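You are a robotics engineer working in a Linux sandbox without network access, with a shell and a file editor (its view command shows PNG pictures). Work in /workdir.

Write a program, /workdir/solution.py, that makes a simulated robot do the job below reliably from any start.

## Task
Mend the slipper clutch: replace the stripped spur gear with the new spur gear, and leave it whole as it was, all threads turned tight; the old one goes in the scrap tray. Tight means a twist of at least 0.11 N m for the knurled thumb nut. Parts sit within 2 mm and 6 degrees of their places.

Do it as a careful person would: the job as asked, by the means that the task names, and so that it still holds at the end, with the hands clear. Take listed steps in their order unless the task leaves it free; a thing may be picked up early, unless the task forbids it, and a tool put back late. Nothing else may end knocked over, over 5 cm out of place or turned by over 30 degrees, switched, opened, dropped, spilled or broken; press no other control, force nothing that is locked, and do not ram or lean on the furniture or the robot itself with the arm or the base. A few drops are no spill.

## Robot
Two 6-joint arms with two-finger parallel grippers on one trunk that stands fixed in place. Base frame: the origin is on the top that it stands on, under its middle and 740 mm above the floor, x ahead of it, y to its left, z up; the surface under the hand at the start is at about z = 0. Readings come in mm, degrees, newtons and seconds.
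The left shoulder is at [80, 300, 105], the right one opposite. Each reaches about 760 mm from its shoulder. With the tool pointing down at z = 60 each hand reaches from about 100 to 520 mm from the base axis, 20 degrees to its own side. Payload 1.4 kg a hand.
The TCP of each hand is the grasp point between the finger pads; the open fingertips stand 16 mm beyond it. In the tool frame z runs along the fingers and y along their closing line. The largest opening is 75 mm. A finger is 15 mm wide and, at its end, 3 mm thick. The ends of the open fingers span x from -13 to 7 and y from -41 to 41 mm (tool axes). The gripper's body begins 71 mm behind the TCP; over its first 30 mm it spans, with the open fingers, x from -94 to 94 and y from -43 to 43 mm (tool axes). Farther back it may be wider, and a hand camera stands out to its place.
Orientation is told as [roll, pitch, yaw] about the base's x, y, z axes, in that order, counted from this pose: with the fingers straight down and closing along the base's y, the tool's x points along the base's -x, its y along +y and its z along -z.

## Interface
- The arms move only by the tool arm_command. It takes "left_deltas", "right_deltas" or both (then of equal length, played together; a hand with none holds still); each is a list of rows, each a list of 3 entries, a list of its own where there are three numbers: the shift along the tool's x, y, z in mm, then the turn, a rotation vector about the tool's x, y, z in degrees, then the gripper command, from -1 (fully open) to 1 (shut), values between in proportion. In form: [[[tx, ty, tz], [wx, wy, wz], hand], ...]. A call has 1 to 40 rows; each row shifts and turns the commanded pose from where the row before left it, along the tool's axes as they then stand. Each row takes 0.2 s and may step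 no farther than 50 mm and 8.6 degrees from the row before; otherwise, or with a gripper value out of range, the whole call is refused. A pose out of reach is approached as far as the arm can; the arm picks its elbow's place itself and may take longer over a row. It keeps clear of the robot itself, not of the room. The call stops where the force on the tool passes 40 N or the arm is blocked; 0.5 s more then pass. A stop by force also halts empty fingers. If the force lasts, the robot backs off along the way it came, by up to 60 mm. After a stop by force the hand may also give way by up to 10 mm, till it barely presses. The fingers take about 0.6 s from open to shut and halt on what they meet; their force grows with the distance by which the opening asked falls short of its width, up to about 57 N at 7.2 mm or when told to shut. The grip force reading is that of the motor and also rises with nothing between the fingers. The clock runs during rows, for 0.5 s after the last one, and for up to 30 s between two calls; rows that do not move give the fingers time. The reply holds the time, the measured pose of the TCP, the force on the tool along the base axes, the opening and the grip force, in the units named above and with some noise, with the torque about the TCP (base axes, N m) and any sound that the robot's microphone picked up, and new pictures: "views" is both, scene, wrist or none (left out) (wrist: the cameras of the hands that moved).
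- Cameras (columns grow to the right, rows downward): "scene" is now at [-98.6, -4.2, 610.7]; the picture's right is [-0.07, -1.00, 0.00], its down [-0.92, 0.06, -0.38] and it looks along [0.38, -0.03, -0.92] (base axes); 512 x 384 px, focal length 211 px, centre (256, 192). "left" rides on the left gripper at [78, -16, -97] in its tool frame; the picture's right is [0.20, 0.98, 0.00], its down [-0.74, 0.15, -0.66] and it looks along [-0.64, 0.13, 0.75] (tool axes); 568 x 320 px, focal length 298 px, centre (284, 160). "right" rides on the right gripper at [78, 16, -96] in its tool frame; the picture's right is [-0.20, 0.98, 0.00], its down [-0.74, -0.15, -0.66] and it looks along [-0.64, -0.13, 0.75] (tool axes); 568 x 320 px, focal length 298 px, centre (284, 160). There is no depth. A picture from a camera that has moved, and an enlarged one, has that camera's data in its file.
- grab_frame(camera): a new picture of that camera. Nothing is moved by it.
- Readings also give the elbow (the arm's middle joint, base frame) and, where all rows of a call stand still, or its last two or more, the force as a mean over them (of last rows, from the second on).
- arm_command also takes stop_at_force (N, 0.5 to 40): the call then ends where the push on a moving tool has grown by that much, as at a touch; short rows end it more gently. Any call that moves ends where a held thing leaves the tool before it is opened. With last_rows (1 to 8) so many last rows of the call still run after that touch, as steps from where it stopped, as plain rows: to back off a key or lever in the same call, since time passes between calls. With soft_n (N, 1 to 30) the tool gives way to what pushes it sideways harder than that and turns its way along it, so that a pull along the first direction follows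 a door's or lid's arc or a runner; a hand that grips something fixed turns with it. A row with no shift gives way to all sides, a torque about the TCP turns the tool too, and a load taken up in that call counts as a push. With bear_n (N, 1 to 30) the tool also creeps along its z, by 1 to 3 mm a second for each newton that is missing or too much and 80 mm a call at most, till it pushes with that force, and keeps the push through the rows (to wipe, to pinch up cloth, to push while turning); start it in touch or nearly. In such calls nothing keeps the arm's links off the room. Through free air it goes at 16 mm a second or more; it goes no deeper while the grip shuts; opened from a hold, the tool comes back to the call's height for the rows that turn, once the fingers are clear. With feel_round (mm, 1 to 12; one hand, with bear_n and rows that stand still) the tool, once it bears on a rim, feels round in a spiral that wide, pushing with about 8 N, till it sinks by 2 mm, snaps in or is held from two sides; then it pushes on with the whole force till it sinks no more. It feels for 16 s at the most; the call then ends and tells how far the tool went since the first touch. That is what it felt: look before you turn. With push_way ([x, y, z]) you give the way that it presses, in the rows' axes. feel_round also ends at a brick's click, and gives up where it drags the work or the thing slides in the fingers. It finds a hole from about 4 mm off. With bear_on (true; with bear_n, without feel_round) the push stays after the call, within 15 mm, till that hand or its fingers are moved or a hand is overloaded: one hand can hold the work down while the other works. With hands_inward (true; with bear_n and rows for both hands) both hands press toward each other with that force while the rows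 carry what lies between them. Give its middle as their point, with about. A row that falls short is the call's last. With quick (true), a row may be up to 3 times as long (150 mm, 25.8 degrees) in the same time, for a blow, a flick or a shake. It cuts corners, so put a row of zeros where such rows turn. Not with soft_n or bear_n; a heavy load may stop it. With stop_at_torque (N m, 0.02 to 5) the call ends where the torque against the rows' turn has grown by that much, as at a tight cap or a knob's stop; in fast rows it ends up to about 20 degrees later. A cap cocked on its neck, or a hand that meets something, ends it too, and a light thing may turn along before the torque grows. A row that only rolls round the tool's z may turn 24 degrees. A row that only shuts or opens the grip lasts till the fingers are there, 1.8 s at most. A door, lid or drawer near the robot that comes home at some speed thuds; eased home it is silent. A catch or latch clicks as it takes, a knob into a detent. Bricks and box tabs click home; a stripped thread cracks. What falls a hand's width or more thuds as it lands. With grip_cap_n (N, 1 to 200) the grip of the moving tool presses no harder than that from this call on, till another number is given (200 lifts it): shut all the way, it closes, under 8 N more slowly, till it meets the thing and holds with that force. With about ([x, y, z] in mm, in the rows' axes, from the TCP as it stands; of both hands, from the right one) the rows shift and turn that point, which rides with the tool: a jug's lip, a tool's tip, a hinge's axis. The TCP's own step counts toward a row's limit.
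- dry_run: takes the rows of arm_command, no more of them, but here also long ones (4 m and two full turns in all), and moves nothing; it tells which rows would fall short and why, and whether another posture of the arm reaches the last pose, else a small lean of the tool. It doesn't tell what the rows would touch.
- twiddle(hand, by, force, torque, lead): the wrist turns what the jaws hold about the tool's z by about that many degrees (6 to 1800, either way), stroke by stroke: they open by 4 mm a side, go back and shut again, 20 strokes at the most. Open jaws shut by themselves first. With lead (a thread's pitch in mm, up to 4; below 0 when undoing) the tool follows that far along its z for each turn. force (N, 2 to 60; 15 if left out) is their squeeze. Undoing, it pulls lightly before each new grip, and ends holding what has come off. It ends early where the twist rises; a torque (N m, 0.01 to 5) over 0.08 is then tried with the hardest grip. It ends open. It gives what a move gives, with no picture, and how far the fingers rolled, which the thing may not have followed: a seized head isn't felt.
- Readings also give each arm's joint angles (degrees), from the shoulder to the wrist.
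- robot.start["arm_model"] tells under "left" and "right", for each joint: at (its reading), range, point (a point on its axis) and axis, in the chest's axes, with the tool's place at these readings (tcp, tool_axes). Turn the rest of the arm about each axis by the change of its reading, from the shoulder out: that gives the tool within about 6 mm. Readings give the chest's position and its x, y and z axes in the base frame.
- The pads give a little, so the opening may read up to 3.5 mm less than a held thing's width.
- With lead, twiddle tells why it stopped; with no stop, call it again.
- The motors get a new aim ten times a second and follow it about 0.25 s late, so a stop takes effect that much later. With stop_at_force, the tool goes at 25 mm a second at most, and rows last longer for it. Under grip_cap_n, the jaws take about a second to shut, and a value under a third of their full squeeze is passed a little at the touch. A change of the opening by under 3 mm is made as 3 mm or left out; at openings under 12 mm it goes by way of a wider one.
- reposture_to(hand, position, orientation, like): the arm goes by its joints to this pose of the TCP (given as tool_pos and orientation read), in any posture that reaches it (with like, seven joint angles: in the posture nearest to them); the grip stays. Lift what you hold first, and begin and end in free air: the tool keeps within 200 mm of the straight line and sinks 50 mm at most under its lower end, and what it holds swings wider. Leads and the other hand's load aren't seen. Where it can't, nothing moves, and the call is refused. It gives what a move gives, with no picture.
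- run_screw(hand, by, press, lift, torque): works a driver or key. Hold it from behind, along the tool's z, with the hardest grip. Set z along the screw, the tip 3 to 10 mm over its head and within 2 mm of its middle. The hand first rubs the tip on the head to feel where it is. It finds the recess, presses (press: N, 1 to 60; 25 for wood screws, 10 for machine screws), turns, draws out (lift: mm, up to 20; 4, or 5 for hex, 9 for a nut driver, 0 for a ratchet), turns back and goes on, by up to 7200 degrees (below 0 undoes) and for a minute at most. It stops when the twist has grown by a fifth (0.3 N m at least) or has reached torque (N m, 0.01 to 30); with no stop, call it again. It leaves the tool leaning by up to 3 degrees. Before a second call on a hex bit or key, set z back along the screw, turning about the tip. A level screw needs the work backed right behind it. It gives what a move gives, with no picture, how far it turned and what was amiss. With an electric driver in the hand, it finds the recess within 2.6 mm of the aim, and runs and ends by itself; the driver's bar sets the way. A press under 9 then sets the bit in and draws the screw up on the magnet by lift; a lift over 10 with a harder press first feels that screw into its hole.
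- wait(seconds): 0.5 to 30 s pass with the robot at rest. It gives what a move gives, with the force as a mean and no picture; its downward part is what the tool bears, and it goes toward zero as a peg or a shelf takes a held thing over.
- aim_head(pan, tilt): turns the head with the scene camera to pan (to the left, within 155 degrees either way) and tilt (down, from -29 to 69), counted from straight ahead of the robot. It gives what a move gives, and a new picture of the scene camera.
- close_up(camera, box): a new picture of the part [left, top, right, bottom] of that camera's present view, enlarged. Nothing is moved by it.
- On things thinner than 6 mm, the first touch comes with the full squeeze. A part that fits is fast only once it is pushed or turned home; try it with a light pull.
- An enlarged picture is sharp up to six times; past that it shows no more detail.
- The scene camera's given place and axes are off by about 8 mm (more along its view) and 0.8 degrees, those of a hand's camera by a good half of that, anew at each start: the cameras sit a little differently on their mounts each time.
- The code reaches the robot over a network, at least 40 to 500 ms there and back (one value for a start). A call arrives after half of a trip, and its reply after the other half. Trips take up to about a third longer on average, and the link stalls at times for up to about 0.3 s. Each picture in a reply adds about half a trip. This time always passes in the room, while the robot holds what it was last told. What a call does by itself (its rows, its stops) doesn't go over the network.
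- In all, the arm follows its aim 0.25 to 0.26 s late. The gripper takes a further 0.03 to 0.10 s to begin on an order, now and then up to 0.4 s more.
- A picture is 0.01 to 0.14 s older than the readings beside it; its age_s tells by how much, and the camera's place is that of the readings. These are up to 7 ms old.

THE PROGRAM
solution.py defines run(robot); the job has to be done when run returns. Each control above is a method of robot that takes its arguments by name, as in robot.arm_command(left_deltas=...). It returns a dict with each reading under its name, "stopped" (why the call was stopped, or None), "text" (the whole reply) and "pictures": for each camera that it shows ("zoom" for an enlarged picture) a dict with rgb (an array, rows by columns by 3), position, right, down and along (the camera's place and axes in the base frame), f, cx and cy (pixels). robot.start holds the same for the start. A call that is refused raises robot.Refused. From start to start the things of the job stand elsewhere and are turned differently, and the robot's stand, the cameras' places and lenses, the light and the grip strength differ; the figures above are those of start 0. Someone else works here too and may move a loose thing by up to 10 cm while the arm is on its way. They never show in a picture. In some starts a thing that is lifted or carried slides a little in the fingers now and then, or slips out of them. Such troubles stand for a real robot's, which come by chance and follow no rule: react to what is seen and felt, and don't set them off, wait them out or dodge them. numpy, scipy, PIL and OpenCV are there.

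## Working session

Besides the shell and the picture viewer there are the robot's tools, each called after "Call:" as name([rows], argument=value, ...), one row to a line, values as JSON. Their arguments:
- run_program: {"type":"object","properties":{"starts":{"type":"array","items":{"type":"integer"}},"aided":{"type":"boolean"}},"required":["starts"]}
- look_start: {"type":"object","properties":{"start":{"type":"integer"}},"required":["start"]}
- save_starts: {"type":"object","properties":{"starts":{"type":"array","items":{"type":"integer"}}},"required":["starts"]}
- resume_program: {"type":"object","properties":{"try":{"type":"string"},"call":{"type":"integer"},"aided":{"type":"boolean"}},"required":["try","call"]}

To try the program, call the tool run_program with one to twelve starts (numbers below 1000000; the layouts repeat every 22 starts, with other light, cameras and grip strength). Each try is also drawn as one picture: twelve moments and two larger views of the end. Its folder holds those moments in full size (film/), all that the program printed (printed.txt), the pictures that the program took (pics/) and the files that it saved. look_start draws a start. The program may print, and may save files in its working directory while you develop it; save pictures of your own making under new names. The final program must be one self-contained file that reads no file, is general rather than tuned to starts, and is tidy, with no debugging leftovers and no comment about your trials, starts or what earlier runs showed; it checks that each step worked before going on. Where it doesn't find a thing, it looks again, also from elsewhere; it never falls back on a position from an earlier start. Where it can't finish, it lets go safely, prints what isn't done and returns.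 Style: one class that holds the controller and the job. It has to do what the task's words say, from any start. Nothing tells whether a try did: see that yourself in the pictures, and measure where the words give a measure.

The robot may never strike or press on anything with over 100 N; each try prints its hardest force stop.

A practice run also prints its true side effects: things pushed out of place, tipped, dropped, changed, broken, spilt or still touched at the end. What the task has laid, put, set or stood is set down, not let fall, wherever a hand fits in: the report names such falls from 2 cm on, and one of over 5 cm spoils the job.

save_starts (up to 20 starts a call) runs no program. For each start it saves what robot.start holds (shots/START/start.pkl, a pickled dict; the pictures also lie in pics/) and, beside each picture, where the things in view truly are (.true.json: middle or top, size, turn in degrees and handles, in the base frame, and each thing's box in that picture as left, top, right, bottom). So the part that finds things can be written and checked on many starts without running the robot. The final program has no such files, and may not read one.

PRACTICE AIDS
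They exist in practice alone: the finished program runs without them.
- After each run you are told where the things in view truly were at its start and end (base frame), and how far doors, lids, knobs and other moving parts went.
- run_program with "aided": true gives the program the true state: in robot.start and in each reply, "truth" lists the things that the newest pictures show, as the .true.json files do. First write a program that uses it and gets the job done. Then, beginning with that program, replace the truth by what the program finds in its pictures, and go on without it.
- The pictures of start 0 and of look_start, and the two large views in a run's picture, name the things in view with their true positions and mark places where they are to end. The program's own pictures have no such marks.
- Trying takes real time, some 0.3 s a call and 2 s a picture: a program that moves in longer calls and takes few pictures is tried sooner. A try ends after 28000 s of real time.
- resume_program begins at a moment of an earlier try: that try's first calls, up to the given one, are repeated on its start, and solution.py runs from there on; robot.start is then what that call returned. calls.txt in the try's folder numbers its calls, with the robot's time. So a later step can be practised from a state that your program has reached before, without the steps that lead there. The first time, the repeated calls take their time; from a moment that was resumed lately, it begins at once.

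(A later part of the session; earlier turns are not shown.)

```bash
cd /workdir && sed -n 325,710p src/e_ctl.py
```

```text
        tips = carry(place, (0, 0, part.tips + abs(lean) / 10))
        return tool_pose(tips, yaw, lean) @ pose((0, 0, -TIP_AHEAD))

    # ----- Looking -----

    def lens_of(self, camera):
        return self.scene if camera == "scene" else dict(self.arm.lens, camera=self.tool() @ self.arm.mount)

    def look(self, camera, points, margin, masked=()):
        """An enlarged picture of these points, from the "scene" camera or the one on the "hand"."""
        lens = self.lens_of(camera)
        pixels, border = project(lens, points), margin * scale_at(lens, points.mean(0))
        size = np.array(lens["rgb"].shape[1::-1], float)
        low, high = np.clip(pixels.min(0) - border, 0, size), np.clip(pixels.max(0) + border, 0, size)
        extent = size * np.clip(((high - low) / size).max(), 0.2, 1.0)
        corner = np.clip((low + high - extent) / 2, 0, size - extent)
        box = [int(round(value)) for value in (*corner, *(corner + extent))]
        reply = self.robot.close_up(camera=camera if camera == "scene" else self.arm.name, box=box)
        view = make_view(reply["pictures"]["zoom"])
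        if camera == "hand":
            self.place_view(view)
        view["hidden"] += [hull_of(project(view, body["points"])) for body in masked]
        return view

    def place_view(self, view):
        """Give a hand's view the camera's true place, and mask what the hand and its load hide."""
        arm = self.arm
        arm.read = view["camera"] @ inverse(arm.given_mount)
        self.refine_joints(arm)
        kept = np.exp(-np.abs(arm.joints - arm.last_look) / 8.0)
        arm.last_look = arm.joints
        arm.errors[SLACK] *= kept
        arm.spread[SLACK] *= kept[:, None]
        arm.spread[:, SLACK] *= kept
        arm.spread[SLACK, SLACK] += np.diag((1 - kept ** 2) * SLACK_SPREAD ** 2)
        view["camera"] = self.tool() @ arm.mount
        in_front = finger_shape(arm.width) + (moved(arm.held.shape, arm.in_hand) if arm.held else [])
        view["hidden"] = [hull_of(project(view, body["points"])) for body in moved(in_front, self.tool())]

    def learn(self, view, thing, expected, slopes, search, slot):
        """Fit a thing where it is expected, and correct the errors that explain the difference.

        If it fits badly, the shift in this slot of the errors is doubted and it is fitted again.
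        """
        arm, lever, doubt = self.arm, np.eye(6), np.zeros(30)
        lever[:3, 3:] = np.radians(np.cross(points_of(thing.shape).mean(0), np.eye(3))).T
        doubt[slot][:2] = (search / 2) ** 2
        fits = []
        for prior in (arm.spread, arm.spread + np.diag(doubt)):
            spread = slopes @ prior @ slopes.T + lever @ FIT_FLOOR @ lever.T
            fits.append((*fit_shape(view, thing.shape, expected, spread, search, thing.rough), prior, spread))
            if fits[0][1] > 0.8:
                break
        place, share, information, prior, spread = fits[fits[-1][1] > fits[0][1] + 0.1]
        if share < thing.least_share:
            return False
        gain = prior @ slopes.T
        change = gain @ np.linalg.solve(spread, offset_of(expected, place))
        arm.spread = prior - gain @ np.linalg.solve(np.eye(6) + information @ spread, information) @ gain.T
        arm.errors += change[:12]
        arm.mount = arm.mount @ pose(*change[MOUNT].reshape(2, 3))
        for name, landmark in arm.landmarks.items():
            arm.landmarks[name] = landmark @ pose(*change[LANDMARKS[name]].reshape(2, 3))
        return True

    @staticmethod
    def apparent_motion(place, axes, points):
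        """How a thing seems to move, in its own axes, as the camera turns about these axes."""
        axes, points = axes @ place[:3, :3], carry(inverse(place), points)
        return -np.vstack([np.radians(np.cross(points, axes)).T, axes.T])

    def mount_slopes(self, view, place):
        slopes, camera = np.zeros((6, 30)), view["camera"]
        slopes[:3, 12:15] = -place[:3, :3].T @ camera[:3, :3]
        slopes[:, 15:18] = self.apparent_motion(place, camera[:3, :3].T, np.tile(camera[:3, 3], (3, 1)))
        return slopes

    def sight_fingers(self):
        """Learn the camera's mount from a picture of the open fingers."""
        fingers = make_thing("fingers", finger_shape(self.arm.width), least_share=0.6)
        view = self.look("hand", carry(self.tool(), points_of(fingers.shape[:2])), 12)
        view.update(camera=self.arm.mount, hidden=[])
        self.arm.knows_mount |= self.learn(view, fingers, np.eye(4), self.mount_slopes(view, np.eye(4)), 12, MOUNT)

    def set_landmark(self, name, place, *spreads):
        arm, slot = self.arm, LANDMARKS[name]
        arm.landmarks[name] = place
        arm.spread[slot], arm.spread[:, slot] = 0, 0
        arm.spread[slot, slot] = variances(*spreads)

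    def sight_landmark(self, name, thing, search):
        """Learn the arm's errors and a landmark's place from a picture of it."""
        arm = self.arm
        expected = arm.landmarks[name]
        view = self.look("hand", carry(expected, points_of(thing.shape)), 4 + search)
        slopes = self.mount_slopes(view, expected)
        _, axes, points = forward(arm.chain, arm.joints + self.joint_errors())
        slopes[:, OFFSETS] = slopes[:, SLACK] = self.apparent_motion(expected, axes, points)
        slopes[:, LANDMARKS[name]] = np.eye(6)
        return self.learn(view, thing, expected, slopes, search, LANDMARKS[name])

    def assembly(self):
        """The clutch with the parts that are on it."""
        parts = [body for part in self.stack
                 for body in moved(part.seated, pose((0, 0, part.seat + self.proud * (part is self.stack[-1]))))]
        return make_thing(CLUTCH.name, CLUTCH.shape + parts, CLUTCH.period)

    def sight_clutch(self, search=4):
        return self.sight_landmark("clutch", self.assembly(), search)

    def sight_held(self):
        """See how the held part lies in the fingers, where it may have slid."""
        arm, part = self.arm, self.arm.held
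        view = self.look("hand", carry(self.held_place(), points_of(part.shape)), 8)
        view.update(camera=arm.mount, hidden=view["hidden"][:4])
        fits = [fit_shape(view, part.shape, arm.in_hand,
                          variances(*[doubt] * 3, 2 * doubt, 2 * doubt, 2 * doubt if part.period else 0.01), 2 * doubt, part.rough)
                for doubt in (1, 4)]
        place, share, _ = fits[fits[1][1] > fits[0][1] + 0.1]
        if share > 0.4:
            arm.in_hand = place

    def sight_on_shaft(self, part, height):
        """A part's pose in the clutch's frame, if it is seen on the shaft at about this height."""
        expected = self.on_shaft(height)
        view = self.look("hand", carry(expected, points_of(part.shape)), 10)
        place, share, _ = fit_shape(view, part.seated, expected,
                                    variances(0.4, 0.4, 4, 0.4, 0.4, 2 if part.period else 0.01), 6, part.rough)
        return inverse(self.on_shaft(0)) @ place if share > 0.4 else None

    # ----- Finding things -----

    def origin(self, camera="hand"):
        """The clutch's pose as this camera has it. The cameras agree only relative to it."""
        return self.clutch_in_scene if camera == "scene" else self.arm.landmarks["clutch"]

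    def place_of(self, thing, camera="hand"):
        return self.origin(camera) @ self.places[thing.name]

    def note_place(self, thing, place, camera="hand"):
        self.places[thing.name] = inverse(self.origin(camera)) @ place

    def map_table(self, pan=0, tilt=62):
        """Note where the scene camera sees bare table. What the arms hide stays as it was."""
        self.scene = make_view(self.robot.aim_head(pan=pan, tilt=tilt)["pictures"]["scene"])
        pixels = project(self.scene, TABLE)
        colours, hidden = sample(self.scene["rgb"], pixels), ~in_picture(self.scene, pixels)
        tones = np.stack([channel_of(colours, name) for name in ("blue", "red", "light")], -1)
        before_robot = ~hidden & (np.linalg.norm(TABLE - (100, 0, 0), axis=-1) < 250)
        alike = np.abs(tones - np.median(tones[before_robot], 0)) < (0.09, 0.07, 0.15)
        bare = ~hidden & alike[..., 0] & alike[..., 1]
        for arm in self.arms:
            tool, _, joints = forward(arm.chain, arm.joints)
            line = np.vstack([joints[1:], tool[:3, 3]])
            for link in zip(line, line[1:]):
                bulk = np.vstack([end + disc(65, -50, 50) for end in link])
                hidden |= outside_by(hull_of(project(self.scene, bulk)), pixels) < 0
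        self.bare = np.where(hidden, self.bare | (bare & alike[..., 2]), bare)

    def may_lie_at(self, part, place):
        """Whether a place, in the clutch's frame, is neither taken nor on something large."""
        covered = 1 - cv2.medianBlur(self.bare.astype(np.uint8), 7)
        large = cv2.morphologyEx(covered, cv2.MORPH_OPEN, cv2.getStructuringElement(cv2.MORPH_ELLIPSE, (31, 31)))
        cell = np.linalg.norm(TABLE - (self.clutch_in_scene @ place)[:3, 3], axis=-1).argmin()
        others = [other for name, other in self.places.items() if name not in (part.name, TRAY.name)]
        return not large.flat[cell] and all(apart(place, other) > 20 for other in others)

    def seek(self, thing, camera, centre, radius):
        """Search round a point, the nearest spots first. Gives the thing's pose, or None."""
        step, is_part = 0.8 * thing.size, thing.size < 100
        steps = step * np.arange(-int(radius / step + 0.5), int(radius / step + 0.5) + 1)
        cells = np.array(sorted(((x, y, 0) for x in steps for y in steps if np.hypot(x, y) < radius + step / 2),
                                key=norm)) + centre
        lens = self.lens_of(camera)
        cells = cells[in_picture(lens, project(lens, cells))]
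        tower = moved(self.assembly().shape[1:], self.origin(camera)) if is_part else []
        best, best_share = None, 0.55
        while len(cells) and best_share < 0.78:
            view = self.look(camera, cells[0] + disc(4 * thing.size, 0, 0), 0, tower)
            shown = in_picture(view, project(view, cells), 0.5 * thing.size * scale_at(view, cells[0]))
            shown[0] = True
            guesses = [upright(cell, yaw) for cell in cells[shown] for yaw in range(0, max(thing.period, 1), 18)]
            cells = cells[~shown]
            guesses = [guess for guess in likely_places(view, thing.shape, guesses, 0.6 * step)
                       if not is_part or self.may_lie_at(thing, inverse(self.origin(camera)) @ guess)]
            for guess in guesses[:2]:
                close = self.look(camera, carry(guess, points_of(thing.shape)), 0.3 * thing.size, tower)
                for form, turn in postures_of(thing):
                    spread = variances(10, 10, 10 if is_part else 0.3, 0.5, 0.5, 10 if form.period else 0.01)
                    place, share, _ = fit_shape(close, form.shape, guess @ turn, spread,
                                                0.2 * thing.size, 20 if camera == "scene" else thing.rough + 1)
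                    if share > best_share:
                        best, best_share = upright(place[:3, 3], yaw_of(place)), share
                if best_share >= 0.78:
                    break
        return best

    def seek_in_scene(self, thing, centre, radius=520):
        """Search with the head; if need be from other sides and with the arms drawn in."""
        for attempt, (pan, tilt) in enumerate(HEAD_POSES):
            if attempt == 1:
                working = self.arm
                for self.arm in self.arms:
                    self.stow()
                self.arm = working
            self.map_table(pan, tilt)
            place = self.seek(thing, "scene", np.array(centre, float), radius)
            if place is not None:
                return place
        raise RuntimeError("the %s is not to be found" % thing.name)

    def view_from(self, place, side=0, back=70):
        """A high pose from which the hand's camera overlooks this place."""
        out, beyond = self.outward(place), max(0.0, self.distance(place) - 340)
        yaw = out + side / (1 + beyond / 80)
        back = min(back, self.distance(place) - 150) if side == 0 else back
        return self.leant_to_reach(tool_pose((*(place[:2, 3] - beyond * heading(out) - back * heading(yaw)), 152), yaw))

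    def seek_again(self, thing):
        """Find a thing that is not where it was: near there with the hand, else with the head."""
        last = self.place_of(thing)
        for side in (0, 50, -50):
            path = self.plan(self.view_from(last, side))
            if path is not None:
                self.go(*path)
                place = self.seek(thing, "hand", last[:3, 3], 130)
                if place is not None:
                    return self.note_place(thing, place)
        self.stow()
        self.note_place(thing, self.seek_in_scene(thing, self.place_of(thing, "scene")[:3, 3], 300), "scene")
        self.work_with(self.arm)

    def lies_toppled(self, part):
        """Look at a loose part from several sides, and note its place. Tells whether it has toppled."""
        last, views, fits = self.place_of(part), [], []
        self.open_for(FULL_OPENING)
        for side in (-55, 0, 55):
            path = self.plan(self.view_from(last, side, 40))
            if path is not None:
                self.go(*path)
                views.append(self.look("hand", carry(last, points_of(part.shape)), 25))
        for form, turn in postures_of(part):
            place, total = last @ turn, 0.0
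            for view in views:
                spread = variances(8, 8, 2, 0.5, 0.5, 10 if form.period else 0.01)
                seen, share, _ = fit_shape(view, form.shape, place, spread, 16, part.rough)
                place, total = seen if share > form.least_share else place, total + share
            fits.append((total, form, place))
        _, form, place = max(fits, key=lambda fit: fit[0])
        self.note_place(part, upright(place[:3, 3], yaw_of(place)))
        return form is not part

    def home_in(self, thing, poses_for, hover):
        """Hover over a loose thing and see just where it is. Gives the pose to come down to.

        poses_for lists the poses that would do for a place of the thing, the best first.
        """
        for _ in range(3):
            place = self.place_of(thing)
            choice = self.hover_over(poses_for(place), hover)
            if choice is None:
                raise RuntimeError("the %s is out of reach" % thing.name)
            self.set_landmark("thing", place, 15, 15, 10 if place[2, 3] > 6 else 3, 0.1, 0.1,
                              5 if thing.period else 0.01)
            if self.sight_landmark("thing", thing, 30):
                self.note_place(thing, self.arm.landmarks["thing"])
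                return lambda: poses_for(self.arm.landmarks["thing"])[choice]
            self.seek_again(thing)
        raise RuntimeError("the %s is not where it seemed to be" % thing.name)

    def room_to_lean(self, tool):
        """Whether the table is bare under the low side of a leaning hand."""
        hand = carry(self.origin("scene") @ inverse(self.origin()) @ tool, np.vstack([(0, 0, TIP_AHEAD), GRIPPER_BODY]))
        low = hand[hand[:, 2] < 65, :2]
        under = (outside_by(hull_of(low), TABLE[..., :2]) < 8) & (np.linalg.norm(TABLE - hand[0], axis=-1) > 30)
        return self.bare[under].mean() > 0.95

    def free_spots(self, part):
        """Places on the bare table where this arm can lay a part down, the best first."""
        def distance_to(point):
            return np.linalg.norm(table - point[:2], axis=-1)

        self.map_table()
        table = carry(self.origin() @ inverse(self.origin("scene")), TABLE)[..., :2]
        room = cv2.distanceTransform(self.bare.astype(np.uint8), cv2.DIST_L2, 5) * CELL
        reach, from_shaft = distance_to(self.arm.base), distance_to(self.origin()[:3, 3])
        margins = [room - 22 - part.size / 2, reach - 140, from_shaft - 135, table[..., 0] - self.arm.base[0] + 50]
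        margins += [distance_to(tool[:3, 3]) - 35 for tool in self.arm.blocked]
        for other in (COVER, NUT, SPRING, PLATE, NEW_GEAR):
            if other.name != part.name and other.name in self.places:
                gap = 85 if COVER.name in (part.name, other.name) else 50
                margins.append(distance_to(self.place_of(other)[:3, 3]) - gap)
        margin = np.min(margins, 0)
        strain = np.maximum(reach - 310, 0) + np.maximum(distance_to(self.fitter.base) - EASY_REACH + 30, 0)
        merit = np.where(margin > 0, np.minimum(margin, 25) - 0.03 * from_shaft - 0.5 * strain, -np.inf)
        spots = []
        while merit.max() > -60 and len(spots) < 10:
            spots.append(np.r_[table[np.unravel_index(merit.argmax(), merit.shape)], 0])
            merit[distance_to(spots[-1]) < 30] = -np.inf
        return spots

    # ----- Getting an arm ready -----

    def work_with(self, arm):
        """Put the other arm away, and bring this one round to the clutch."""
        if arm is not self.arm and self.arm.at_work:
            self.stow()
        self.arm = arm
        if not arm.at_work:
            if not arm.knows_mount:
                self.stow()
                self.open_to(FULL_OPENING)
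                self.sight_fingers()
            self.swing_to(self.outward(self.clutch_in_scene))
            arm.at_work = True
        if not arm.knows_clutch:
            self.calibrate()

    def calibrate(self):
        """Learn the arm's errors and the clutch's place from views of it from several sides."""
        arm, clutch = self.arm, self.clutch_in_scene
        if not arm.held:
            self.open_for(FULL_OPENING)
            self.sight_fingers()
        self.set_landmark("clutch", upright((*clutch[:2, 3], 0), yaw_of(clutch)), 12, 12, 0.1, 0.05, 0.05, 3)
        seen = 0
        for side, back in ((0, 70), (40, 30), (70, 45), (-40, 30), (-70, 45)):
            self.go(self.view_from(self.on_shaft(0), side, back))
            if not arm.knows_mount:
                self.sight_fingers()
            seen += self.sight_clutch(6 if seen else 60)
        arm.knows_clutch = seen >= 3 and arm.knows_mount
        if not arm.knows_clutch:
            self.find_clutch()
            raise RuntimeError("the hand's camera could not be set against the clutch")

    def find_clutch(self):
        if self.arm.at_work:
            self.stow()
        self.clutch_in_scene = self.seek_in_scene(self.assembly(), (200, 0, 0))

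    # ----- Work on the table -----

    def pick_up(self, part):
        def grips(place):
            yaws = [yaw_of(place) + self.grip_turn(part)] if part.period else self.outward(place) + np.array(SIDES)
            return [self.grip_on(part, place, yaw, lean) for lean in LEANS for yaw in yaws]

        self.grasp(part, grips)

    def grasp(self, part, grips):
        """Take a loose part by the first of its grips that has room and has not been in vain."""
        def drawbacks(index):
            tool = tools[index]
            in_vain = sum(norm(offset_of(tool, other)) < 35 for other in self.arm.blocked)
            return in_vain, max(0, 5 - self.hand_room(tool, part)) // 3

        self.open_for(part.width + 18)
        tools = grips(self.place_of(part))
        order = sorted(range(len(tools)), key=drawbacks)
        grip = self.home_in(part, lambda place: np.array(grips(place))[order], part.height + 35)
        self.descend(self.leant_to_reach(raised(grip(), part.height + 6)))
        self.descend(raised(grip(), 5))
        self.settle(raised(grip(), 5))
        if not self.sight_landmark("thing", part, 6):
            raise RuntimeError("the %s is not between the fingers" % part.name)
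        self.descend(grip(), within=4)
        self.close_on(part, self.arm.landmarks["thing"])
        self.go(raised(grip(), 12), pace=4)
        self.sight_held()

    def grip_turn(self, part):
        """The hand's yaw, counted from the clutch's, for a part on the shaft."""
        turn = wrap(self.outward(self.on_shaft(0)) - yaw_of(self.on_shaft(0)))
        flip = 180 * round(turn / 180)
        return flip + np.clip(turn - flip, -part.leeway, part.leeway)

    def set_down(self, tool):
        """Lower the held part till it stands, at about this pose of the tool, and let go."""
        part = self.arm.held
        self.go(self.leant_to_reach(raised(tool, 12)))
        if not self.lower(tool, past=6, within=7):
            self.arm.blocked.append(tool)
            self.rise()
            raise RuntimeError("the %s found no footing" % part.name)
        place = self.held_place()
```

```bash
cd /workdir && cat src/a_geo.py src/b_arm.py src/c_vis.py src/d_shapes.py
```

```text
"""Mend the slipper clutch: swap its stripped spur gear for the new one and rebuild it.

All lengths are in mm and all angles in degrees. Poses are 4 x 4 matrices. Things are found by
fitting the outlines of their known shapes to the pictures, and the errors of the arms and of the
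camera mounts are learnt from the same pictures while the job goes on.
"""
from types import SimpleNamespace

import cv2
import numpy as np
from numpy.lib.stride_tricks import sliding_window_view
from scipy.spatial.transform import Rotation

# ---------------------------------------------------------------------------------------------
# Poses
# ---------------------------------------------------------------------------------------------

POINTING_DOWN = np.diag([-1.0, 1.0, -1.0, 1.0])


def pose(position=(0, 0, 0), turn=(0, 0, 0)):
    """The pose with this position and rotation vector."""
    matrix = np.eye(4)
    matrix[:3, :3] = cv2.Rodrigues(np.radians(np.asarray(turn, float)))[0]
    matrix[:3, 3] = position
    return matrix


def inverse(matrix):
    result = np.eye(4)
    result[:3, :3] = matrix[:3, :3].T
    result[:3, 3] = -matrix[:3, :3].T @ matrix[:3, 3]
    return result


def carry(matrix, points):
    """Points of a pose's own frame, told in the frame that the pose is given in."""
    return np.asarray(points, float) @ matrix[:3, :3].T + matrix[:3, 3]


def turn_of(matrix):
    return Rotation.from_matrix(matrix[:3, :3]).as_rotvec(degrees=True)


def offset_of(start, end):
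    """The shift and the turn that lead from one pose to another, in the first one's axes."""
    step = inverse(start) @ end
    return np.r_[step[:3, 3], turn_of(step)]


def between(start, end, share):
    offset = offset_of(start, end) * share
    return start @ pose(offset[:3], offset[3:])


def nearest_on(line, target):
    """The pose nearest to the target on a line through poses."""
    poses = (between(start, end, share) for start, end in zip(line, line[1:]) for share in np.linspace(0, 1, 11))
    return min(poses, key=lambda step: norm(offset_of(step, target)))


def raised(matrix, by):
    return pose((0, 0, by)) @ matrix


def variances(*spreads):
    return np.diag(np.square(np.array(spreads, float)))


def upright(position, yaw=0.0):
    return pose(position, (0, 0, yaw))


def yaw_of(matrix):
    """Heading of an upright thing, or of a tool that points down."""
    return np.degrees(np.arctan2(-matrix[0, 1], matrix[1, 1]))


def tool_pose(position, yaw, lean=0.0):
    """The tool pointing down; with a lean, the fingers point away from the hand's camera."""
    return upright(position, yaw) @ POINTING_DOWN @ pose(turn=(0, -lean, 0))


def wrap(angle):
    return (angle + 180.0) % 360.0 - 180.0


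def bearing(vector):
    return np.degrees(np.arctan2(vector[1], vector[0]))


def heading(angle):
    return np.array([np.cos(np.radians(angle)), np.sin(np.radians(angle))])


def norm(vector):
    return float(np.linalg.norm(vector))


def apart(first, second):
    """The level distance between two poses."""
    return norm(first[:2, 3] - second[:2, 3])


def ring(radius, centre=(0, 0), count=48):
    angles = np.linspace(0, 2 * np.pi, count, endpoint=False)
    return np.c_[np.cos(angles), np.sin(angles)] * radius + centre


def rounded(centres, radius):
    """Outline of a convex shape whose corners are arcs round these centres."""
    return hull_of(np.vstack([ring(radius, centre, 36) for centre in centres]))


def oblong(half_x, half_y, radius):
    corners = [(i * (half_x - radius), j * (half_y - radius)) for i in (-1, 1) for j in (-1, 1)]
    return rounded(corners, radius)


def hull_order(points):
    return cv2.convexHull(points.astype(np.float32), returnPoints=False)[:, 0]


def hull_of(points):
    return points[hull_order(points)]


def prism(outline, bottom, top):
    return np.vstack([np.c_[outline, np.full(len(outline), z)] for z in (bottom, top)])


def outside_by(polygon, points):
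    """How far points lie outside a convex polygon that is in the order of hull_of."""
    sides = np.roll(polygon, -1, 0) - polygon
    normals = np.c_[sides[:, 1], -sides[:, 0]] / (np.hypot(*sides.T)[:, None] + 1e-9)
    return (points @ normals.T - (polygon * normals).sum(1)).max(-1)


# ---------------------------------------------------------------------------------------------
# Arm kinematics
# ---------------------------------------------------------------------------------------------

MOVING_JOINTS = [0, 1, 3, 4, 5, 6]


def read_chain(model, chest):
    """The arm's six moving joints, in the base frame."""
    axes = np.array(model["axis"])[MOVING_JOINTS] @ chest[:3, :3].T
    tool = pose(model["tcp"])
    tool[:3, :3] = Rotation.from_matrix(np.array(model["tool_axes"]).T).as_matrix()
    return {"at": np.array(model["at"])[MOVING_JOINTS],
            "range": np.array(model["range"])[MOVING_JOINTS],
            "axes": axes / np.linalg.norm(axes, axis=1, keepdims=True),
            "points": carry(chest, np.array(model["point"])[MOVING_JOINTS]),
            "tool": chest @ tool}


def forward(chain, joints):
    """The tool's pose, and each joint's axis and a point on it, at these joint angles."""
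    moved, axes, points = np.eye(4), [], []
    for axis, point, change in zip(chain["axes"], chain["points"], joints - chain["at"]):
        axes.append(moved[:3, :3] @ axis)
        points.append(carry(moved, point))
        step = pose(turn=axis * change)
        step[:3, 3] = point - step[:3, :3] @ point
        moved = moved @ step
    return moved @ chain["tool"], np.array(axes), np.array(points)


def backward(chain, target, joints):
    """Joint angles for a tool pose, sought from the given ones; None where there are none."""
    for _ in range(40):
        tool, axes, points = forward(chain, joints)
        error = np.r_[target[:3, 3] - tool[:3, 3], 3.5 * turn_of(target @ inverse(tool))]
        if norm(error) < 0.02:
            return joints
        slopes = np.vstack([np.radians(np.cross(axes, tool[:3, 3] - points)).T, 3.5 * axes.T])
        step = np.linalg.solve(slopes.T @ slopes + 1e-3 * np.eye(6), slopes.T @ error)
        joints = joints + step * min(1.0, 20 / np.abs(step).max())
    return None



# ---------------------------------------------------------------------------------------------
# Fitting shapes to pictures
# ---------------------------------------------------------------------------------------------

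EDGE_VARIANCE = 1.5     # square pixels


def make_view(picture):
    """A picture with its camera's pose and its lens."""
    camera = pose(picture["position"])
    camera[:3, :3] = Rotation.from_matrix(np.c_[picture["right"], picture["down"], picture["along"]]).as_matrix()
    rgb = cv2.GaussianBlur(picture["rgb"].astype(np.float32), (0, 0), 0.7) + 6.0
    return {"camera": camera, "f": picture["f"], "rgb": rgb, "hidden": [],
            "centre": np.array([picture["cx"], picture["cy"]]) - 0.5}


def channel_of(rgb, name):
    """A measure of colour that hardly depends on the strength of the light."""
    red, green, blue = rgb[..., 0], rgb[..., 1], rgb[..., 2]
    if name == "blue":
        return (blue - red) / (blue + red)
    if name == "grey":
        return -np.abs(blue - red) / (blue + red)
    if name == "red":
        return (red - green) / (red + green)
    return np.log(red + green + blue) / 2


def project(view, points):
    local = carry(inverse(view["camera"]), points)
    return view["centre"] + view["f"] * local[..., :2] / np.maximum(local[..., 2:], 1.0)


def in_picture(view, pixels, border=0):
    height, width = view["rgb"].shape[:2]
    return (pixels > border).all(-1) & (pixels < (width - 1 - border, height - 1 - border)).all(-1)


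def sight(view, pixels, height):
    """Where the rays through these pixels meet the level plane at this height."""
    flat = (np.asarray(pixels, float) - view["centre"]) / view["f"]
    rays = np.concatenate([flat, np.ones_like(flat[..., :1])], -1) @ view["camera"][:3, :3].T
    origin = view["camera"][:3, 3]
    return origin + rays * (height - origin[2]) / np.minimum(rays[..., 2:], -1e-3)


def sample(image, pixels):
    flat = pixels.reshape(len(pixels), -1, 2).astype(np.float32)
    values = cv2.remap(image, flat, None, cv2.INTER_LINEAR, borderMode=cv2.BORDER_REPLICATE)
    return values.reshape(pixels.shape[:-1] + image.shape[2:])


def solid(points, hides=True, **steps):
    """A convex body. Across its outline, one of the named channels is higher inside by its step."""
    return {"points": points, "steps": steps, "hides": hides}


def points_of(shape):
    return np.vstack([body["points"] for body in shape])


def outline_marks(view, shape, place, spacing):
    """Marks along the visible outlines of a shape, whose solids are listed from back to front."""
    in_front, marks = list(view["hidden"]), []
    for body in reversed(shape):
        pixels = project(view, carry(place, body["points"]))
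        order = hull_order(pixels)
        polygon, corners = pixels[order], body["points"][order]
        if body["steps"]:
            sides = np.roll(polygon, -1, 0) - polygon
            lengths = np.hypot(*sides.T) + 1e-9
            ends = np.cumsum(lengths)
            along = np.arange(0.5, ends[-1], max(min(spacing, ends[-1] / 24), ends[-1] / 600))
            side = np.searchsorted(ends, along)
            share = (1 - (ends[side] - along) / lengths[side])[:, None]
            points = corners[side] * (1 - share) + np.roll(corners, -1, 0)[side] * share
            normals = np.c_[sides[side, 1], -sides[side, 0]] / lengths[side, None]
            at = project(view, carry(place, points))
            seen = in_picture(view, at, 4)
            for cover in in_front:
                seen &= outside_by(cover, at) > 4
            if seen.any():
                marks.append((body, points[seen], at[seen], normals[seen]))
        if body["hides"]:
            in_front.append(polygon)
    return marks


def edges_of(view, body, at, normals, reach):
    """Offsets along the normals to the nearest edges that look like this body's, with their trust.

    An edge is chosen by the body's own channels and then placed by its whole change of colour.
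    """
    blur, margin = 1.0 + reach / 12, 9
    steps = np.arange(-reach - margin, reach + margin + 1)
    tangents = normals[:, ::-1] * (1, -1)
    grid = (at[:, None, None] + normals[:, None, None] * steps[None, :, None, None]
            + tangents[:, None, None] * np.arange(-2, 3)[None, None, :, None])
    colours = sample(view["rgb"], grid).mean(2)
    taps = np.arange(1 - margin, margin)
    kernel = -taps * np.exp(-taps ** 2 / (2.0 * blur ** 2))
    kernel /= kernel[taps < 0].sum()
    strength = np.max([sliding_window_view(channel_of(colours, name), len(taps), axis=1) @ kernel / step
                       for name, step in body["steps"].items()], 0)
    before, here, after = strength[:, :-2], strength[:, 1:-1], strength[:, 2:]
    merit = np.sqrt(np.clip(here, 0, 3)) * (1 - 0.4 * (steps[margin:-margin] / reach) ** 2)
    merit *= (here >= before) & (here > after)
    rows, best = np.arange(len(at)), merit.argmax(1)
    trust = np.clip(2 * here[rows, best] - 0.6, 0, 1) * (merit[rows, best] > 0)
    near = colours[rows[:, None], best[:, None] + margin + np.arange(-5, 6)]
    change = np.einsum("nkc,nc->nk", near, near[:, :3].mean(1) - near[:, -3:].mean(1))
    fall = change[:, 1:-3] - change[:, 3:-1]
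    peak = fall[:, 1:-1].argmax(1) + 1
    left, top, right = (fall[rows, peak + k] for k in (-1, 0, 1))
    fine = np.clip((left - right) / (2 * np.minimum(left - 2 * top + right, -1e-6)), -0.5, 0.5)
    return best - reach + peak - 3 + fine, trust


def best_shift(view, marks, reach):
    """The shift in the picture that lays most marks on edges of the right kind, and their number."""
    stride = max(1, reach // 12)
    steps = np.arange(-reach, reach + 1, stride)
    shifts = np.stack(np.meshgrid(steps, steps), -1).reshape(-1, 2)
    gap = 1.5 * stride
    score = np.zeros(len(shifts))
    for body, _, at, normals in marks:
        inner, outer = ((at + side * gap * normals)[:, None] + shifts for side in (-1, 1))
        strengths = []
        for name, step in body["steps"].items():
            if (name, stride) not in view:
                view[name, stride] = channel_of(cv2.GaussianBlur(view["rgb"], (0, 0), gap / 2.5), name)
            strengths.append((sample(view[name, stride], inner) - sample(view[name, stride], outer)) / step)
        score += np.clip(np.max(strengths, 0), -0.5, 1.0).sum(0)
    return shifts[np.argmax(score)].astype(float), score.max()


def scale_at(view, point):
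    """Pixels to the mm."""
    return view["f"] / norm(view["camera"][:3, 3] - point)


def likely_places(view, shape, guesses, search):
    """Slide a shape up to search mm from each guess. Gives distinct places, the likeliest first."""
    found, places = [], []
    for guess in guesses:
        middle = carry(guess, points_of(shape).mean(0))
        marks = outline_marks(view, shape, guess, 9)
        count = sum(len(mark[1]) for mark in marks)
        if count >= 12:
            shift, score = best_shift(view, marks, int(search * scale_at(view, middle)) + 1)
            slid = sight(view, project(view, middle) + shift, middle[2]) - middle
            found.append((score / (count + 12), pose(slid) @ guess))
    for score, place in sorted(found, key=lambda entry: -entry[0]):
        if score > 0.3 and all(apart(place, other) > search for other in places):
            places.append(place)
    return places


def edge_offsets(view, marks, reach):
    found = [edges_of(view, body, at, normals, reach) for body, _, at, normals in marks]
    return np.concatenate([f[0] for f in found]), np.concatenate([f[1] for f in found])


def edge_slopes(view, marks, place):
    """How each mark moves along its normal as the shape shifts and turns in its own axes."""
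    points = np.vstack([mark[1] for mark in marks])
    normals = np.vstack([mark[3] for mark in marks])
    seen_from = inverse(view["camera"]) @ place
    local = carry(seen_from, points)
    pull = np.c_[normals, -(normals * local[:, :2]).sum(1) / local[:, 2]] * view["f"] / local[:, 2:]
    pull = pull @ seen_from[:3, :3]
    return np.c_[pull, np.radians(np.cross(points, pull))]


def fit_shape(view, shape, guess, spread, search, rough):
    """The pose of a shape that best fits a view, starting from a guess.

    spread is the covariance of the guess (three shifts and three turns in the shape's axes),
    search how many mm off it may appear, and rough how many mm nearer or farther it may seem than
    it is. Gives the pose, the share of the outline that was confirmed and the information matrix
    of the measurement.
    """
    middle = points_of(shape).mean(0)
    ray = np.r_[middle - (inverse(guess) @ view["camera"])[:3, 3], 0, 0, 0]
    seeming = np.outer(ray, ray) * (rough / norm(ray)) ** 2
    place, prior = guess, np.linalg.inv(spread + seeming)
    sweep = int(search * scale_at(view, carry(guess, middle)))
    for reach in [None] * (sweep > 8) + [14, 14] * (sweep > 60) + [8, 8, 5, 3, 3]:
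        marks = outline_marks(view, shape, place, 6 if reach else 9)
        if sum(len(mark[1]) for mark in marks) < 12:
            return guess, 0.0, np.zeros((6, 6))
        slopes = edge_slopes(view, marks, place)
        if reach:
            offsets, trust = edge_offsets(view, marks, reach)
        else:
            offsets = np.vstack([mark[3] for mark in marks]) @ best_shift(view, marks, sweep)[0]
            trust = np.ones(len(offsets))
        change = np.zeros(6)
        for _ in range(8):
            misses = offsets - slopes @ change
            weights = (trust / (1 + (misses / (0.3 * reach)) ** 2) ** 2 if reach else trust) / EDGE_VARIANCE
            information = slopes.T @ (slopes * weights[:, None])
            pull = slopes.T @ (weights * offsets) - prior @ offset_of(guess, place)
            change = np.linalg.solve(information + prior, pull)
        place = place @ pose(change[:3], change[3:])
    change = spread @ prior @ offset_of(guess, place)
    share = float(np.mean((trust > 0.2) & (np.abs(misses) < 1.6)))
    return guess @ pose(change[:3], change[3:]), share, np.linalg.solve(np.eye(6) + information @ seeming, information)


# ---------------------------------------------------------------------------------------------
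# The things' shapes. A part's origin is the middle of its underside, on its bore's axis.
# ---------------------------------------------------------------------------------------------

def disc(radius, bottom, top, centre=(0, 0)):
    return prism(ring(radius, centre), bottom, top)


def box(xs, ys, zs):
    return np.array([(x, y, z) for x in xs for y in ys for z in zs], float)


def egg(radius, nose_radius, nose_at):
    return hull_of(np.vstack([ring(radius), ring(nose_radius, (nose_at, 0))]))


def moved(shape, place):
    return [dict(body, points=carry(place, body["points"])) for body in shape]


def finger_shape(width):
    """Both fingers in the tool's frame: first their tips, then their upper parts."""
    tip = [(6, 0, 15.7), (6, 2.86, 15.7), (-4.64, 0, 15.7), (-4.64, 2.86, 15.7),
           (7.31, 2.16, 13.02), (7.31, 0, 13.02), (-17.3, 0, 1.32)]
    middle = [(7.17, 7.25, -12.26), (7.17, 0.41, -12.26), (-27.47, 0.41, -12.26)]
    root = [(8.33, 24.3, -55), (8.33, 2.68, -55), (-63.71, 2.68, -55)]
    return [solid((np.array(points) + (0, width / 2, 0)) * (1, side, 1), **steps)
            for points, steps in ((tip + middle, {"light": -0.25}), (middle + root, {}))
            for side in (-1, 1)]


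def hand_points(width):
    """Points that fill the fingers, the gripper's body and its camera."""
    bodies = [body["points"] for body in finger_shape(width)]
    bodies += [box((-94, 12), (-43, 43), (-101, -71)), box((62, 94), (-32, 32), (-112, -80))]
    return np.vstack([(points[:, None] * share + points * (1 - share)).reshape(-1, 3)
                      for points in bodies for share in np.linspace(0.1, 0.5, 5)])


def gear_shape(pad_step):
    """A spur gear is known by the friction pad on its face, for its teeth blur its outline."""
    return [solid(disc(21.5, 0, 8)), solid(disc(16.53, 8.2, 8.2), hides=False, blue=pad_step),
            solid(disc(8.85, 8.2, 8.2), hides=False, blue=-pad_step)]


def plate_shape(radius, **steps):
    return [solid(disc(17, 0, 3)), solid(disc(radius, 3.1, 3.2), blue=0.1, grey=0.15, **steps), solid(disc(8.4, 5, 12))]


def make_thing(name, shape, period=0, rough=0.0, seated=None, least_share=0.5, **handling):
    """period is the turn after which it looks the same (0 if it is round), rough how many mm its
    distance may be misjudged by its outline, seated its shape as it shows on the shaft, and
    least_share how much of its outline has to be seen."""
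    extent = np.ptp(points_of(shape), axis=0)
    return SimpleNamespace(name=name, shape=shape, seated=seated or shape, size=extent[:2].max(), length=extent[0],
                           height=extent[2], period=period, rough=rough, least_share=least_share, toppled=None, **handling)


def on_its_side(part, shape, least_share):
    """A part as it lies when it has toppled, with its axis along x."""
    lying = pose((-points_of(shape)[:, 2].mean(), 0, part.width / 2), (0, 90, 0))
    return make_thing(part.name, moved(shape, lying), period=180, rough=part.rough, least_share=least_share,
                      width=part.width, tips=1.2)


def postures_of(thing):
    """The forms in which a thing may lie at a place, each with the turns to try it at."""
    turns = [(thing, turn) for turn in range(0, max(thing.period, 1), 180)]
    turns += [(thing.toppled, turn) for turn in range(0, 180, 30) if thing.toppled]
    return [(form, upright((0, 0, 0), turn)) for form, turn in turns]


MOTOR_PLATE = rounded([(x, side * y) for x, y in ((-20, 12), (8, 20), (40, 10)) for side in (-1, 1)], 13)
CLUTCH = make_thing("clutch", [solid(prism(oblong(85, 62.2, 2), 0, 5.1), blue=0.3),
                               solid(disc(25, 8, 59, (-43, 22))),
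                               solid(disc(15, 4, 60, (29, 0))),
                               solid(prism(MOTOR_PLATE, 60.4, 62.8), blue=0.25),
                               solid(disc(7.2, 71.2, 71.2, (-42.4, 22.2)), light=0.2),
                               solid(prism(egg(23.8, 9.1, 29.3), 62.8, 65.3), blue=-0.3),
                               solid(disc(7.5, 65, 81, (29.3, 0)))], period=360)
COILS = solid(disc(6.1, 1.6, 12.2), blue=-0.25)
TRAY = make_thing("scrap tray", [solid(prism(oblong(65, 50, 12), 0, 25), red=0.25)], period=180, rough=5)

# The parts: their width in the grip, the height of their underside on the shaft, that of the
# fingertips above it, and how far the hand may be turned from the clutch's length beside them.
COVER = make_thing("gear cover", [solid(prism(egg(27.2, 12.8, 29), 0, 56.7), grey=0.15, light=-0.25)], period=360, rough=1,
                   width=53, seat=62.8, tips=14, leeway=0)
NUT = make_thing("thumb nut", [solid(disc(9.86, 0.5, 9.3), red=0.25)], rough=1,
                 width=20, seat=105.8, tips=2.5, leeway=90)
SPRING = make_thing("spring", [COILS], seated=[COILS, solid(disc(2.6, 14, 22.5))], rough=5,
                    width=13, seat=92, tips=3, leeway=90)
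PLATE = make_thing("slipper plate", plate_shape(17.1), seated=plate_shape(17.22, light=-0.1), rough=2,
                   width=16.5, seat=80, tips=7, leeway=90)
OLD_GEAR = make_thing("stripped gear", gear_shape(0.15), rough=2, width=43, seat=72, tips=2.5, leeway=30)
NEW_GEAR = make_thing("new gear", gear_shape(-0.15), rough=2, width=43, seat=72, tips=1.5, leeway=30)
NUT.toppled = on_its_side(NUT, NUT.shape, 0.5)
SPRING.toppled = on_its_side(SPRING, [solid(disc(6.05, 0.8, 13.2), blue=-0.25)], 0.3)

GRIPPER_BODY = prism(oblong(94, 43, 10), -101, -71)
SHAFT_TOP = 114.5
THREAD_START = 111.3    # height of the nut's underside where the threads meet
PITCH = 0.8
TRAY_FLOOR = 5.0
```

```bash
cd /workdir && cat devwrap.py; cat mk.sh full.py drop.py lg.sh; cat tmp/ed.py; cat dv.py; cat fits.py
```

```text
# ======================= dev wrapper =======================
import pickle as _pk, time as _tm, sys as _sys
np.set_printoptions(precision=2, suppress=True, linewidth=200)
_LAST = {}; _LOG = open('log.txt', 'w'); _N = [0]; _FITS = [0]; _CLK = [0.0]
def log(*a): print('[%d %.0fs]' % (_N[0], _CLK[0]), *a, file=_LOG, flush=True)
def P6(T): return np.r_[T[:3, 3], turn_of(T)]
def T6(T): return np.r_[T[:3, 3], yaw_of(T), turn_of(inverse(upright((0,0,0),yaw_of(T))) @ T @ POINTING_DOWN)[:2]]
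class _Robot:
    def __init__(s, r): s._r = r; s.start = r.start; s.Refused = r.Refused; s.job = None; s.truth = r.start.get('truth'); s.moves = []
    def __getattr__(s, n):
        f = getattr(s._r, n)
        def g(**k):
            r = f(**k); _N[0] += 1; _CLK[0] = r.get('clock', _CLK[0])
            if r.get('truth'):
                s.truth = r['truth']
                for t in s.truth:
                    if 'centre' in t and not (s.job and s.job.arm.held and s.job.arm.held.name.split()[-1] == t['name'].split()[-1]):
                        v = (t['centre'], t['yaw'], t['tilt']); o = _LAST.get(t['name'])
                        if o is None or np.abs(np.subtract(o[0], v[0])).max() > 1.5 or o[2] != v[2]:
                            if o: log('TRUTH', t['name'], o, '->', v)
                            _LAST[t['name']] = v
            if n not in ('close_up', 'grab_frame'):
                h = s.job.arm.name if s.job and s.job.arm else 'right'
                o = {a: (len(b) if a.endswith('deltas') else b) for a, b in k.items()}
                ex = [l for l in r['text'].split('\n') if not l.startswith(('left', 'right_', 'right j', 'chest', 'head', 'clock')) and l.strip()]
                if h + '_tool_pos' in r:
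                    log(n[:7], o, r[h + '_tool_pos'], r[h + '_orientation'], 'F', r[h + '_ft_force'], 'T', r[h + '_ft_torque'], 'w', r[h + '_gripper_width'], r[h + '_finger_force'], r['stopped'] or '', ex or '')
                    if s.job and s.job.arm: s.moves.append((_N[0], h, s.job.arm.aim.copy(), {a: b for a, b in r.items() if a.startswith(h)}, o, r['stopped']))
                else: log(n, o, ex)
            return r
        return g
def _draw(view, shape, place):
    im = view['rgb'][:, :, ::-1]; im = cv2.convertScaleAbs(im, alpha=min(2.5, 130 / im.mean()))
    marks = outline_marks(view, shape, place, 6)
    if marks:
        off, tr = edge_offsets(view, marks, 3); at = np.vstack([m[2] for m in marks])
        for a, o, t in zip(at, off, tr): cv2.circle(im, tuple(np.round(a * 16).astype(int)), 14, (0, 255, 0) if t > 0.2 and abs(o) < 1.6 else (255, 0, 255), -1, cv2.LINE_AA, 4)
    for h in view['hidden']: cv2.polylines(im, [np.round(np.clip(h,-1e4,1e4)).astype(np.int32)], True, (0, 128, 255), 1)
    return im
_mv = make_view
def make_view(picture):
    v = _mv(picture); v['raw'] = picture['rgb']; v['n'] = _N[0]; v['given'] = v['camera'].copy(); return v
_fit = fit_shape
def fit_shape(view, shape, guess, spread, search, rough):
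    place, share, info = _fit(view, shape, guess, spread, search, rough); _FITS[0] += 1; views = [view]
    who = '<'.join([n for n in (_sys._getframe(i).f_code.co_name for i in range(1, 5)) if n not in ('learn', 'fit_shape', 'g', 'sight_landmark', '<listcomp>')][:2])
    name = 'f%03d' % _FITS[0]; c = pose(shape[-1]['points'].mean(0))
    log(name, who, 'share %.2f' % share, 'moved', offset_of(guess @ c, place @ c), 'at', np.r_[place[:3, 3], yaw_of(place)].round(1))
    im = _draw(views[0], shape, place); cv2.putText(im, '%s [%d] %.2f' % (name, _N[0], share), (3, 14), 0, 0.5, (0, 255, 255), 1)
    cv2.imwrite(name + '.jpg', im, [1, 88])
    _pk.dump(dict(view={k: v for k, v in views[0].items() if k != 'rgb' and isinstance(k, str)}, shape=shape, guess=guess, spread=spread, search=search, rough=rough, place=place, share=share, who=who), open(name + '.pkl', 'wb'))
    return place, share, info
def checkpoint(job, tag):
    st = {k: v for k, v in job.__dict__.items() if k not in ('robot', 'reply')}
    parts = {id(v): k for k, v in globals().items() if isinstance(v, SimpleNamespace) and k.isupper()}
    class Pk(_pk.Pickler):
        def persistent_id(s, o): return parts.get(id(o))
    with open('ck_%d_%s.pkl' % (_N[0], tag), 'wb') as f: Pk(f).dump((st, _N[0], _FITS[0]))
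    log('CHECKPOINT', tag)
def restore(robot, path):
    class Up(_pk.Unpickler):
        def persistent_load(s, i): return globals()[i]
    job = ClutchMender.__new__(ClutchMender); st, _N[0], _FITS[0] = Up(open(path, 'rb')).load(); job.__dict__.update(st)
    job.robot = _Robot(robot); job.robot.job = job; return job
def fresh(robot):
    r = _Robot(robot); job = ClutchMender(r); r.job = job; return job
def done(job): _pk.dump(job.robot.moves, open('moves.pkl', 'wb'))
def true_of(job, name): return [t for t in job.robot.truth if t['name'] == name and 'centre' in t][0]

def _trace(name, after=None):
    f = getattr(ClutchMender, name)
    def g(self, *a, **k):
        if name == 'handle': checkpoint(self, a[1].name.split()[-1])
        if name in ('recover', 'stand_up'): checkpoint(self, name)
        log('>>>', name, *[x.name for x in a if hasattr(x, 'name')])
        try: r = f(self, *a, **k)
        except RuntimeError as e: log('!!!', name, e); raise
        if after: log('<<<', name, after(self, r))
        return r
    setattr(ClutchMender, name, g)
_where = lambda j, r: P6(inverse(j.on_shaft(0)) @ j.held_place())
for _n in 'handle take_off pick_up lay_aside scrap slide_on screw_on snap_on recover'.split(): _trace(_n)
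def _truths(j): return [(t['name'], t['centre'], t['yaw'], t['tilt']) for t in j.robot.truth or [] if 'centre' in t and t['name'] not in ('leaflet', 'duct tape')]
_trace('seek_again'); _trace('stand_up'); _trace('lies_toppled', lambda j, r: r)
_trace('seek', lambda j, r: None if r is None else P6(r)); _trace('tighten', lambda j, r: r); _trace('nut_is_loose', lambda j, r: r)
_trace('lower_onto_shaft', _where); _trace('sight_on_shaft', lambda j, r: None if r is None else P6(r))
_trace('calibrate', lambda j, r: (j.arm.errors[:6], offset_of(j.arm.given_mount, j.arm.mount), P6(j.on_shaft(0))))
_trace('map_table', lambda j, r: cv2.imwrite('map%d.png' % _N[0], np.hstack([cv2.resize(j.scene['raw'][:, :, ::-1], (480, 360)), cv2.resize(np.dstack([j.bare[::-1, ::-1]] * 3).astype(np.uint8) * 255, (560, 360))])))
#!/bin/bash
cat src/*.py devwrap.py > solution.py; cat >> solution.py; python3 -m py_compile solution.py
def run(robot):
    job = fresh(robot)
    job.mend(); print('calls', _N[0])
def run(robot):
    job = fresh(robot); job.retries = 20
    rng = np.random.default_rng(int(abs(robot.start['right_tool_pos'][0] * 10 + robot.start['left_tool_pos'][2] * 1000))); dropped = []
    def wrap_(name):
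        f = getattr(ClutchMender, name)
        def g(self, part):
            if part.name not in dropped and not (part.toppled is None and part.period == 180):
                dropped.append(part.name)
                shaft = self.on_shaft(0); d = self.outward(shaft) + 180 + rng.uniform(-100, 100); r = rng.uniform(35, 120) + (25 if part is COVER else 0)
                p = shaft[:2, 3] + r * heading(d)
                path = self.plan(self.holding_at((*p, 134), bearing(p - self.arm.base)))
                if path:
                    self.go(*path); log('DROP', part.name, 'r', round(r), 'clutch frame', P6(inverse(shaft) @ self.held_place())[:2])
                    self.note_place(part, upright((*self.held_place()[:2, 3], 0))); self.open_to(part.width + 20)
                    raise RuntimeError('dropped ' + part.name)
            return f(self, part)
        setattr(ClutchMender, name, g)
    for n in ('lay_aside', 'scrap', 'slide_on'): wrap_(n)
    job.mend(); print('calls', _N[0])
#!/bin/bash
# lg.sh RUN_startN [grep-regex]
sed "s/'right_deltas': /R/; s/'left_deltas': /L/; s/arm_com //; s/stopped in row/STOP/; s/the force on the tool changed by as much as was.*asked/F/; s/; the commanded pose.*//; s/sight_//g; s/  */ /g" runs/$1/log.txt | grep -E "${2:-.}" | cut -c1-${W:-170}
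def load(p):
    global s,P
    P=p; s=open(p).read()
def save(): open(P,'w').write(s)
def rep(a,b,n=1):
    global s
    assert s.count(a)==n,(s.count(a),a)
    s=s.replace(a,b)
def cut(a,b,new):
    global s
    i=s.index(a); j=s.index(b,i) if b else len(s); s=s[:i]+new+s[j:]
# dev helpers for viewing fits
import cv2,numpy as np,pickle
def draw(S,view,shape,place,gain=None):
    im=view['rgb'][:,:,::-1]; im=cv2.convertScaleAbs(im,alpha=gain or min(2.5,130/im.mean()))
    marks=S.outline_marks(view,shape,place,6)
    if marks:
        off,tr=S.edge_offsets(view,marks,3); at=np.vstack([m[2] for m in marks])
        for a,o,t in zip(at,off,tr): cv2.circle(im,tuple(np.round(a*16).astype(int)),14,(0,255,0) if t>0.2 and abs(o)<1.6 else (255,0,255),-1,cv2.LINE_AA,4)
    for b in shape:
        if not b['steps']: cv2.polylines(im,[np.round(S.hull_of(S.project(view,S.carry(place,b['points'])))*16).astype(np.int32)],True,(0,255,255),1,cv2.LINE_AA,4)
    for h in view['hidden']: cv2.polylines(im,[np.round(h).astype(np.int32)],True,(0,128,255),1)
    return im
def sheet(ims,cols=3,name='/workdir/tmp/a.png',scale=1):
    H=max(i.shape[0] for i in ims);W=max(i.shape[1] for i in ims); ims=[np.pad(i,((0,H-i.shape[0]),(0,W-i.shape[1]),(0,0))) for i in ims]
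    while len(ims)%cols: ims.append(ims[0]*0)
    o=np.vstack([np.hstack(ims[i:i+cols]) for i in range(0,len(ims),cols)])
    cv2.imwrite(name,o if scale==1 else cv2.resize(o,None,fx=scale,fy=scale,interpolation=cv2.INTER_AREA))
def label(im,t): cv2.putText(im,str(t),(3,14),0,0.5,(0,255,255),1); return im
def module(*parts):
    import types,glob
    m=types.ModuleType('S'); src=''.join(open(f).read() for f in (parts or sorted(glob.glob('/workdir/src/*.py'))))
    open('/workdir/tmp/_S.py','w').write(src); exec(compile(src,'/workdir/tmp/_S.py','exec'),m.__dict__); return m
def load(S,path):
    D=pickle.load(open(path,'rb')); v=D['view']; v['rgb']=cv2.GaussianBlur(v['raw'].astype(np.float32),(0,0),0.7)+6; return D,v
def circles(S,v,place,rz,k=3,box=None):
    im=v['raw'][:,:,::-1]; im=cv2.resize(cv2.convertScaleAbs(im,alpha=min(2.5,130/im.mean())),None,fx=k,fy=k,interpolation=cv2.INTER_CUBIC)
    P=[]
    for r,z in rz:
        p=(S.project(v,S.carry(place,S.disc(r,z,z)[:48]))+.5)*k-.5; P.append(p)
        for q in p: cv2.circle(im,tuple(np.round(q*16).astype(int)),20,(0,0,255),-1,cv2.LINE_AA,4)
    P=np.vstack(P); a=np.maximum(P.min(0)-25,0).astype(int); b=(P.max(0)+25).astype(int); return im[a[1]:b[1],a[0]:b[0]]
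import sys,cv2,glob,dv
d=sys.argv[1]; cols=int(sys.argv[2]); ims=[]
for n in sys.argv[3:]:
    if '-' in n and n.replace('-','').isdigit(): a,b=map(int,n.split('-')); fs=[f'{d}/f{i:03d}.jpg' for i in range(a,b+1)]
    elif n.isdigit(): fs=[f'{d}/f{int(n):03d}.jpg']
    else: fs=sorted(glob.glob(f'{d}/{n}.png'))
    for f in fs:
        im=cv2.imread(f)
        if im is None: continue
        if f.endswith('png'): im=dv.label(cv2.convertScaleAbs(im,alpha=min(2.5,130/im.mean())),f.split('/')[-1][:-4])
        ims.append(im)
dv.sheet(ims,cols)
```

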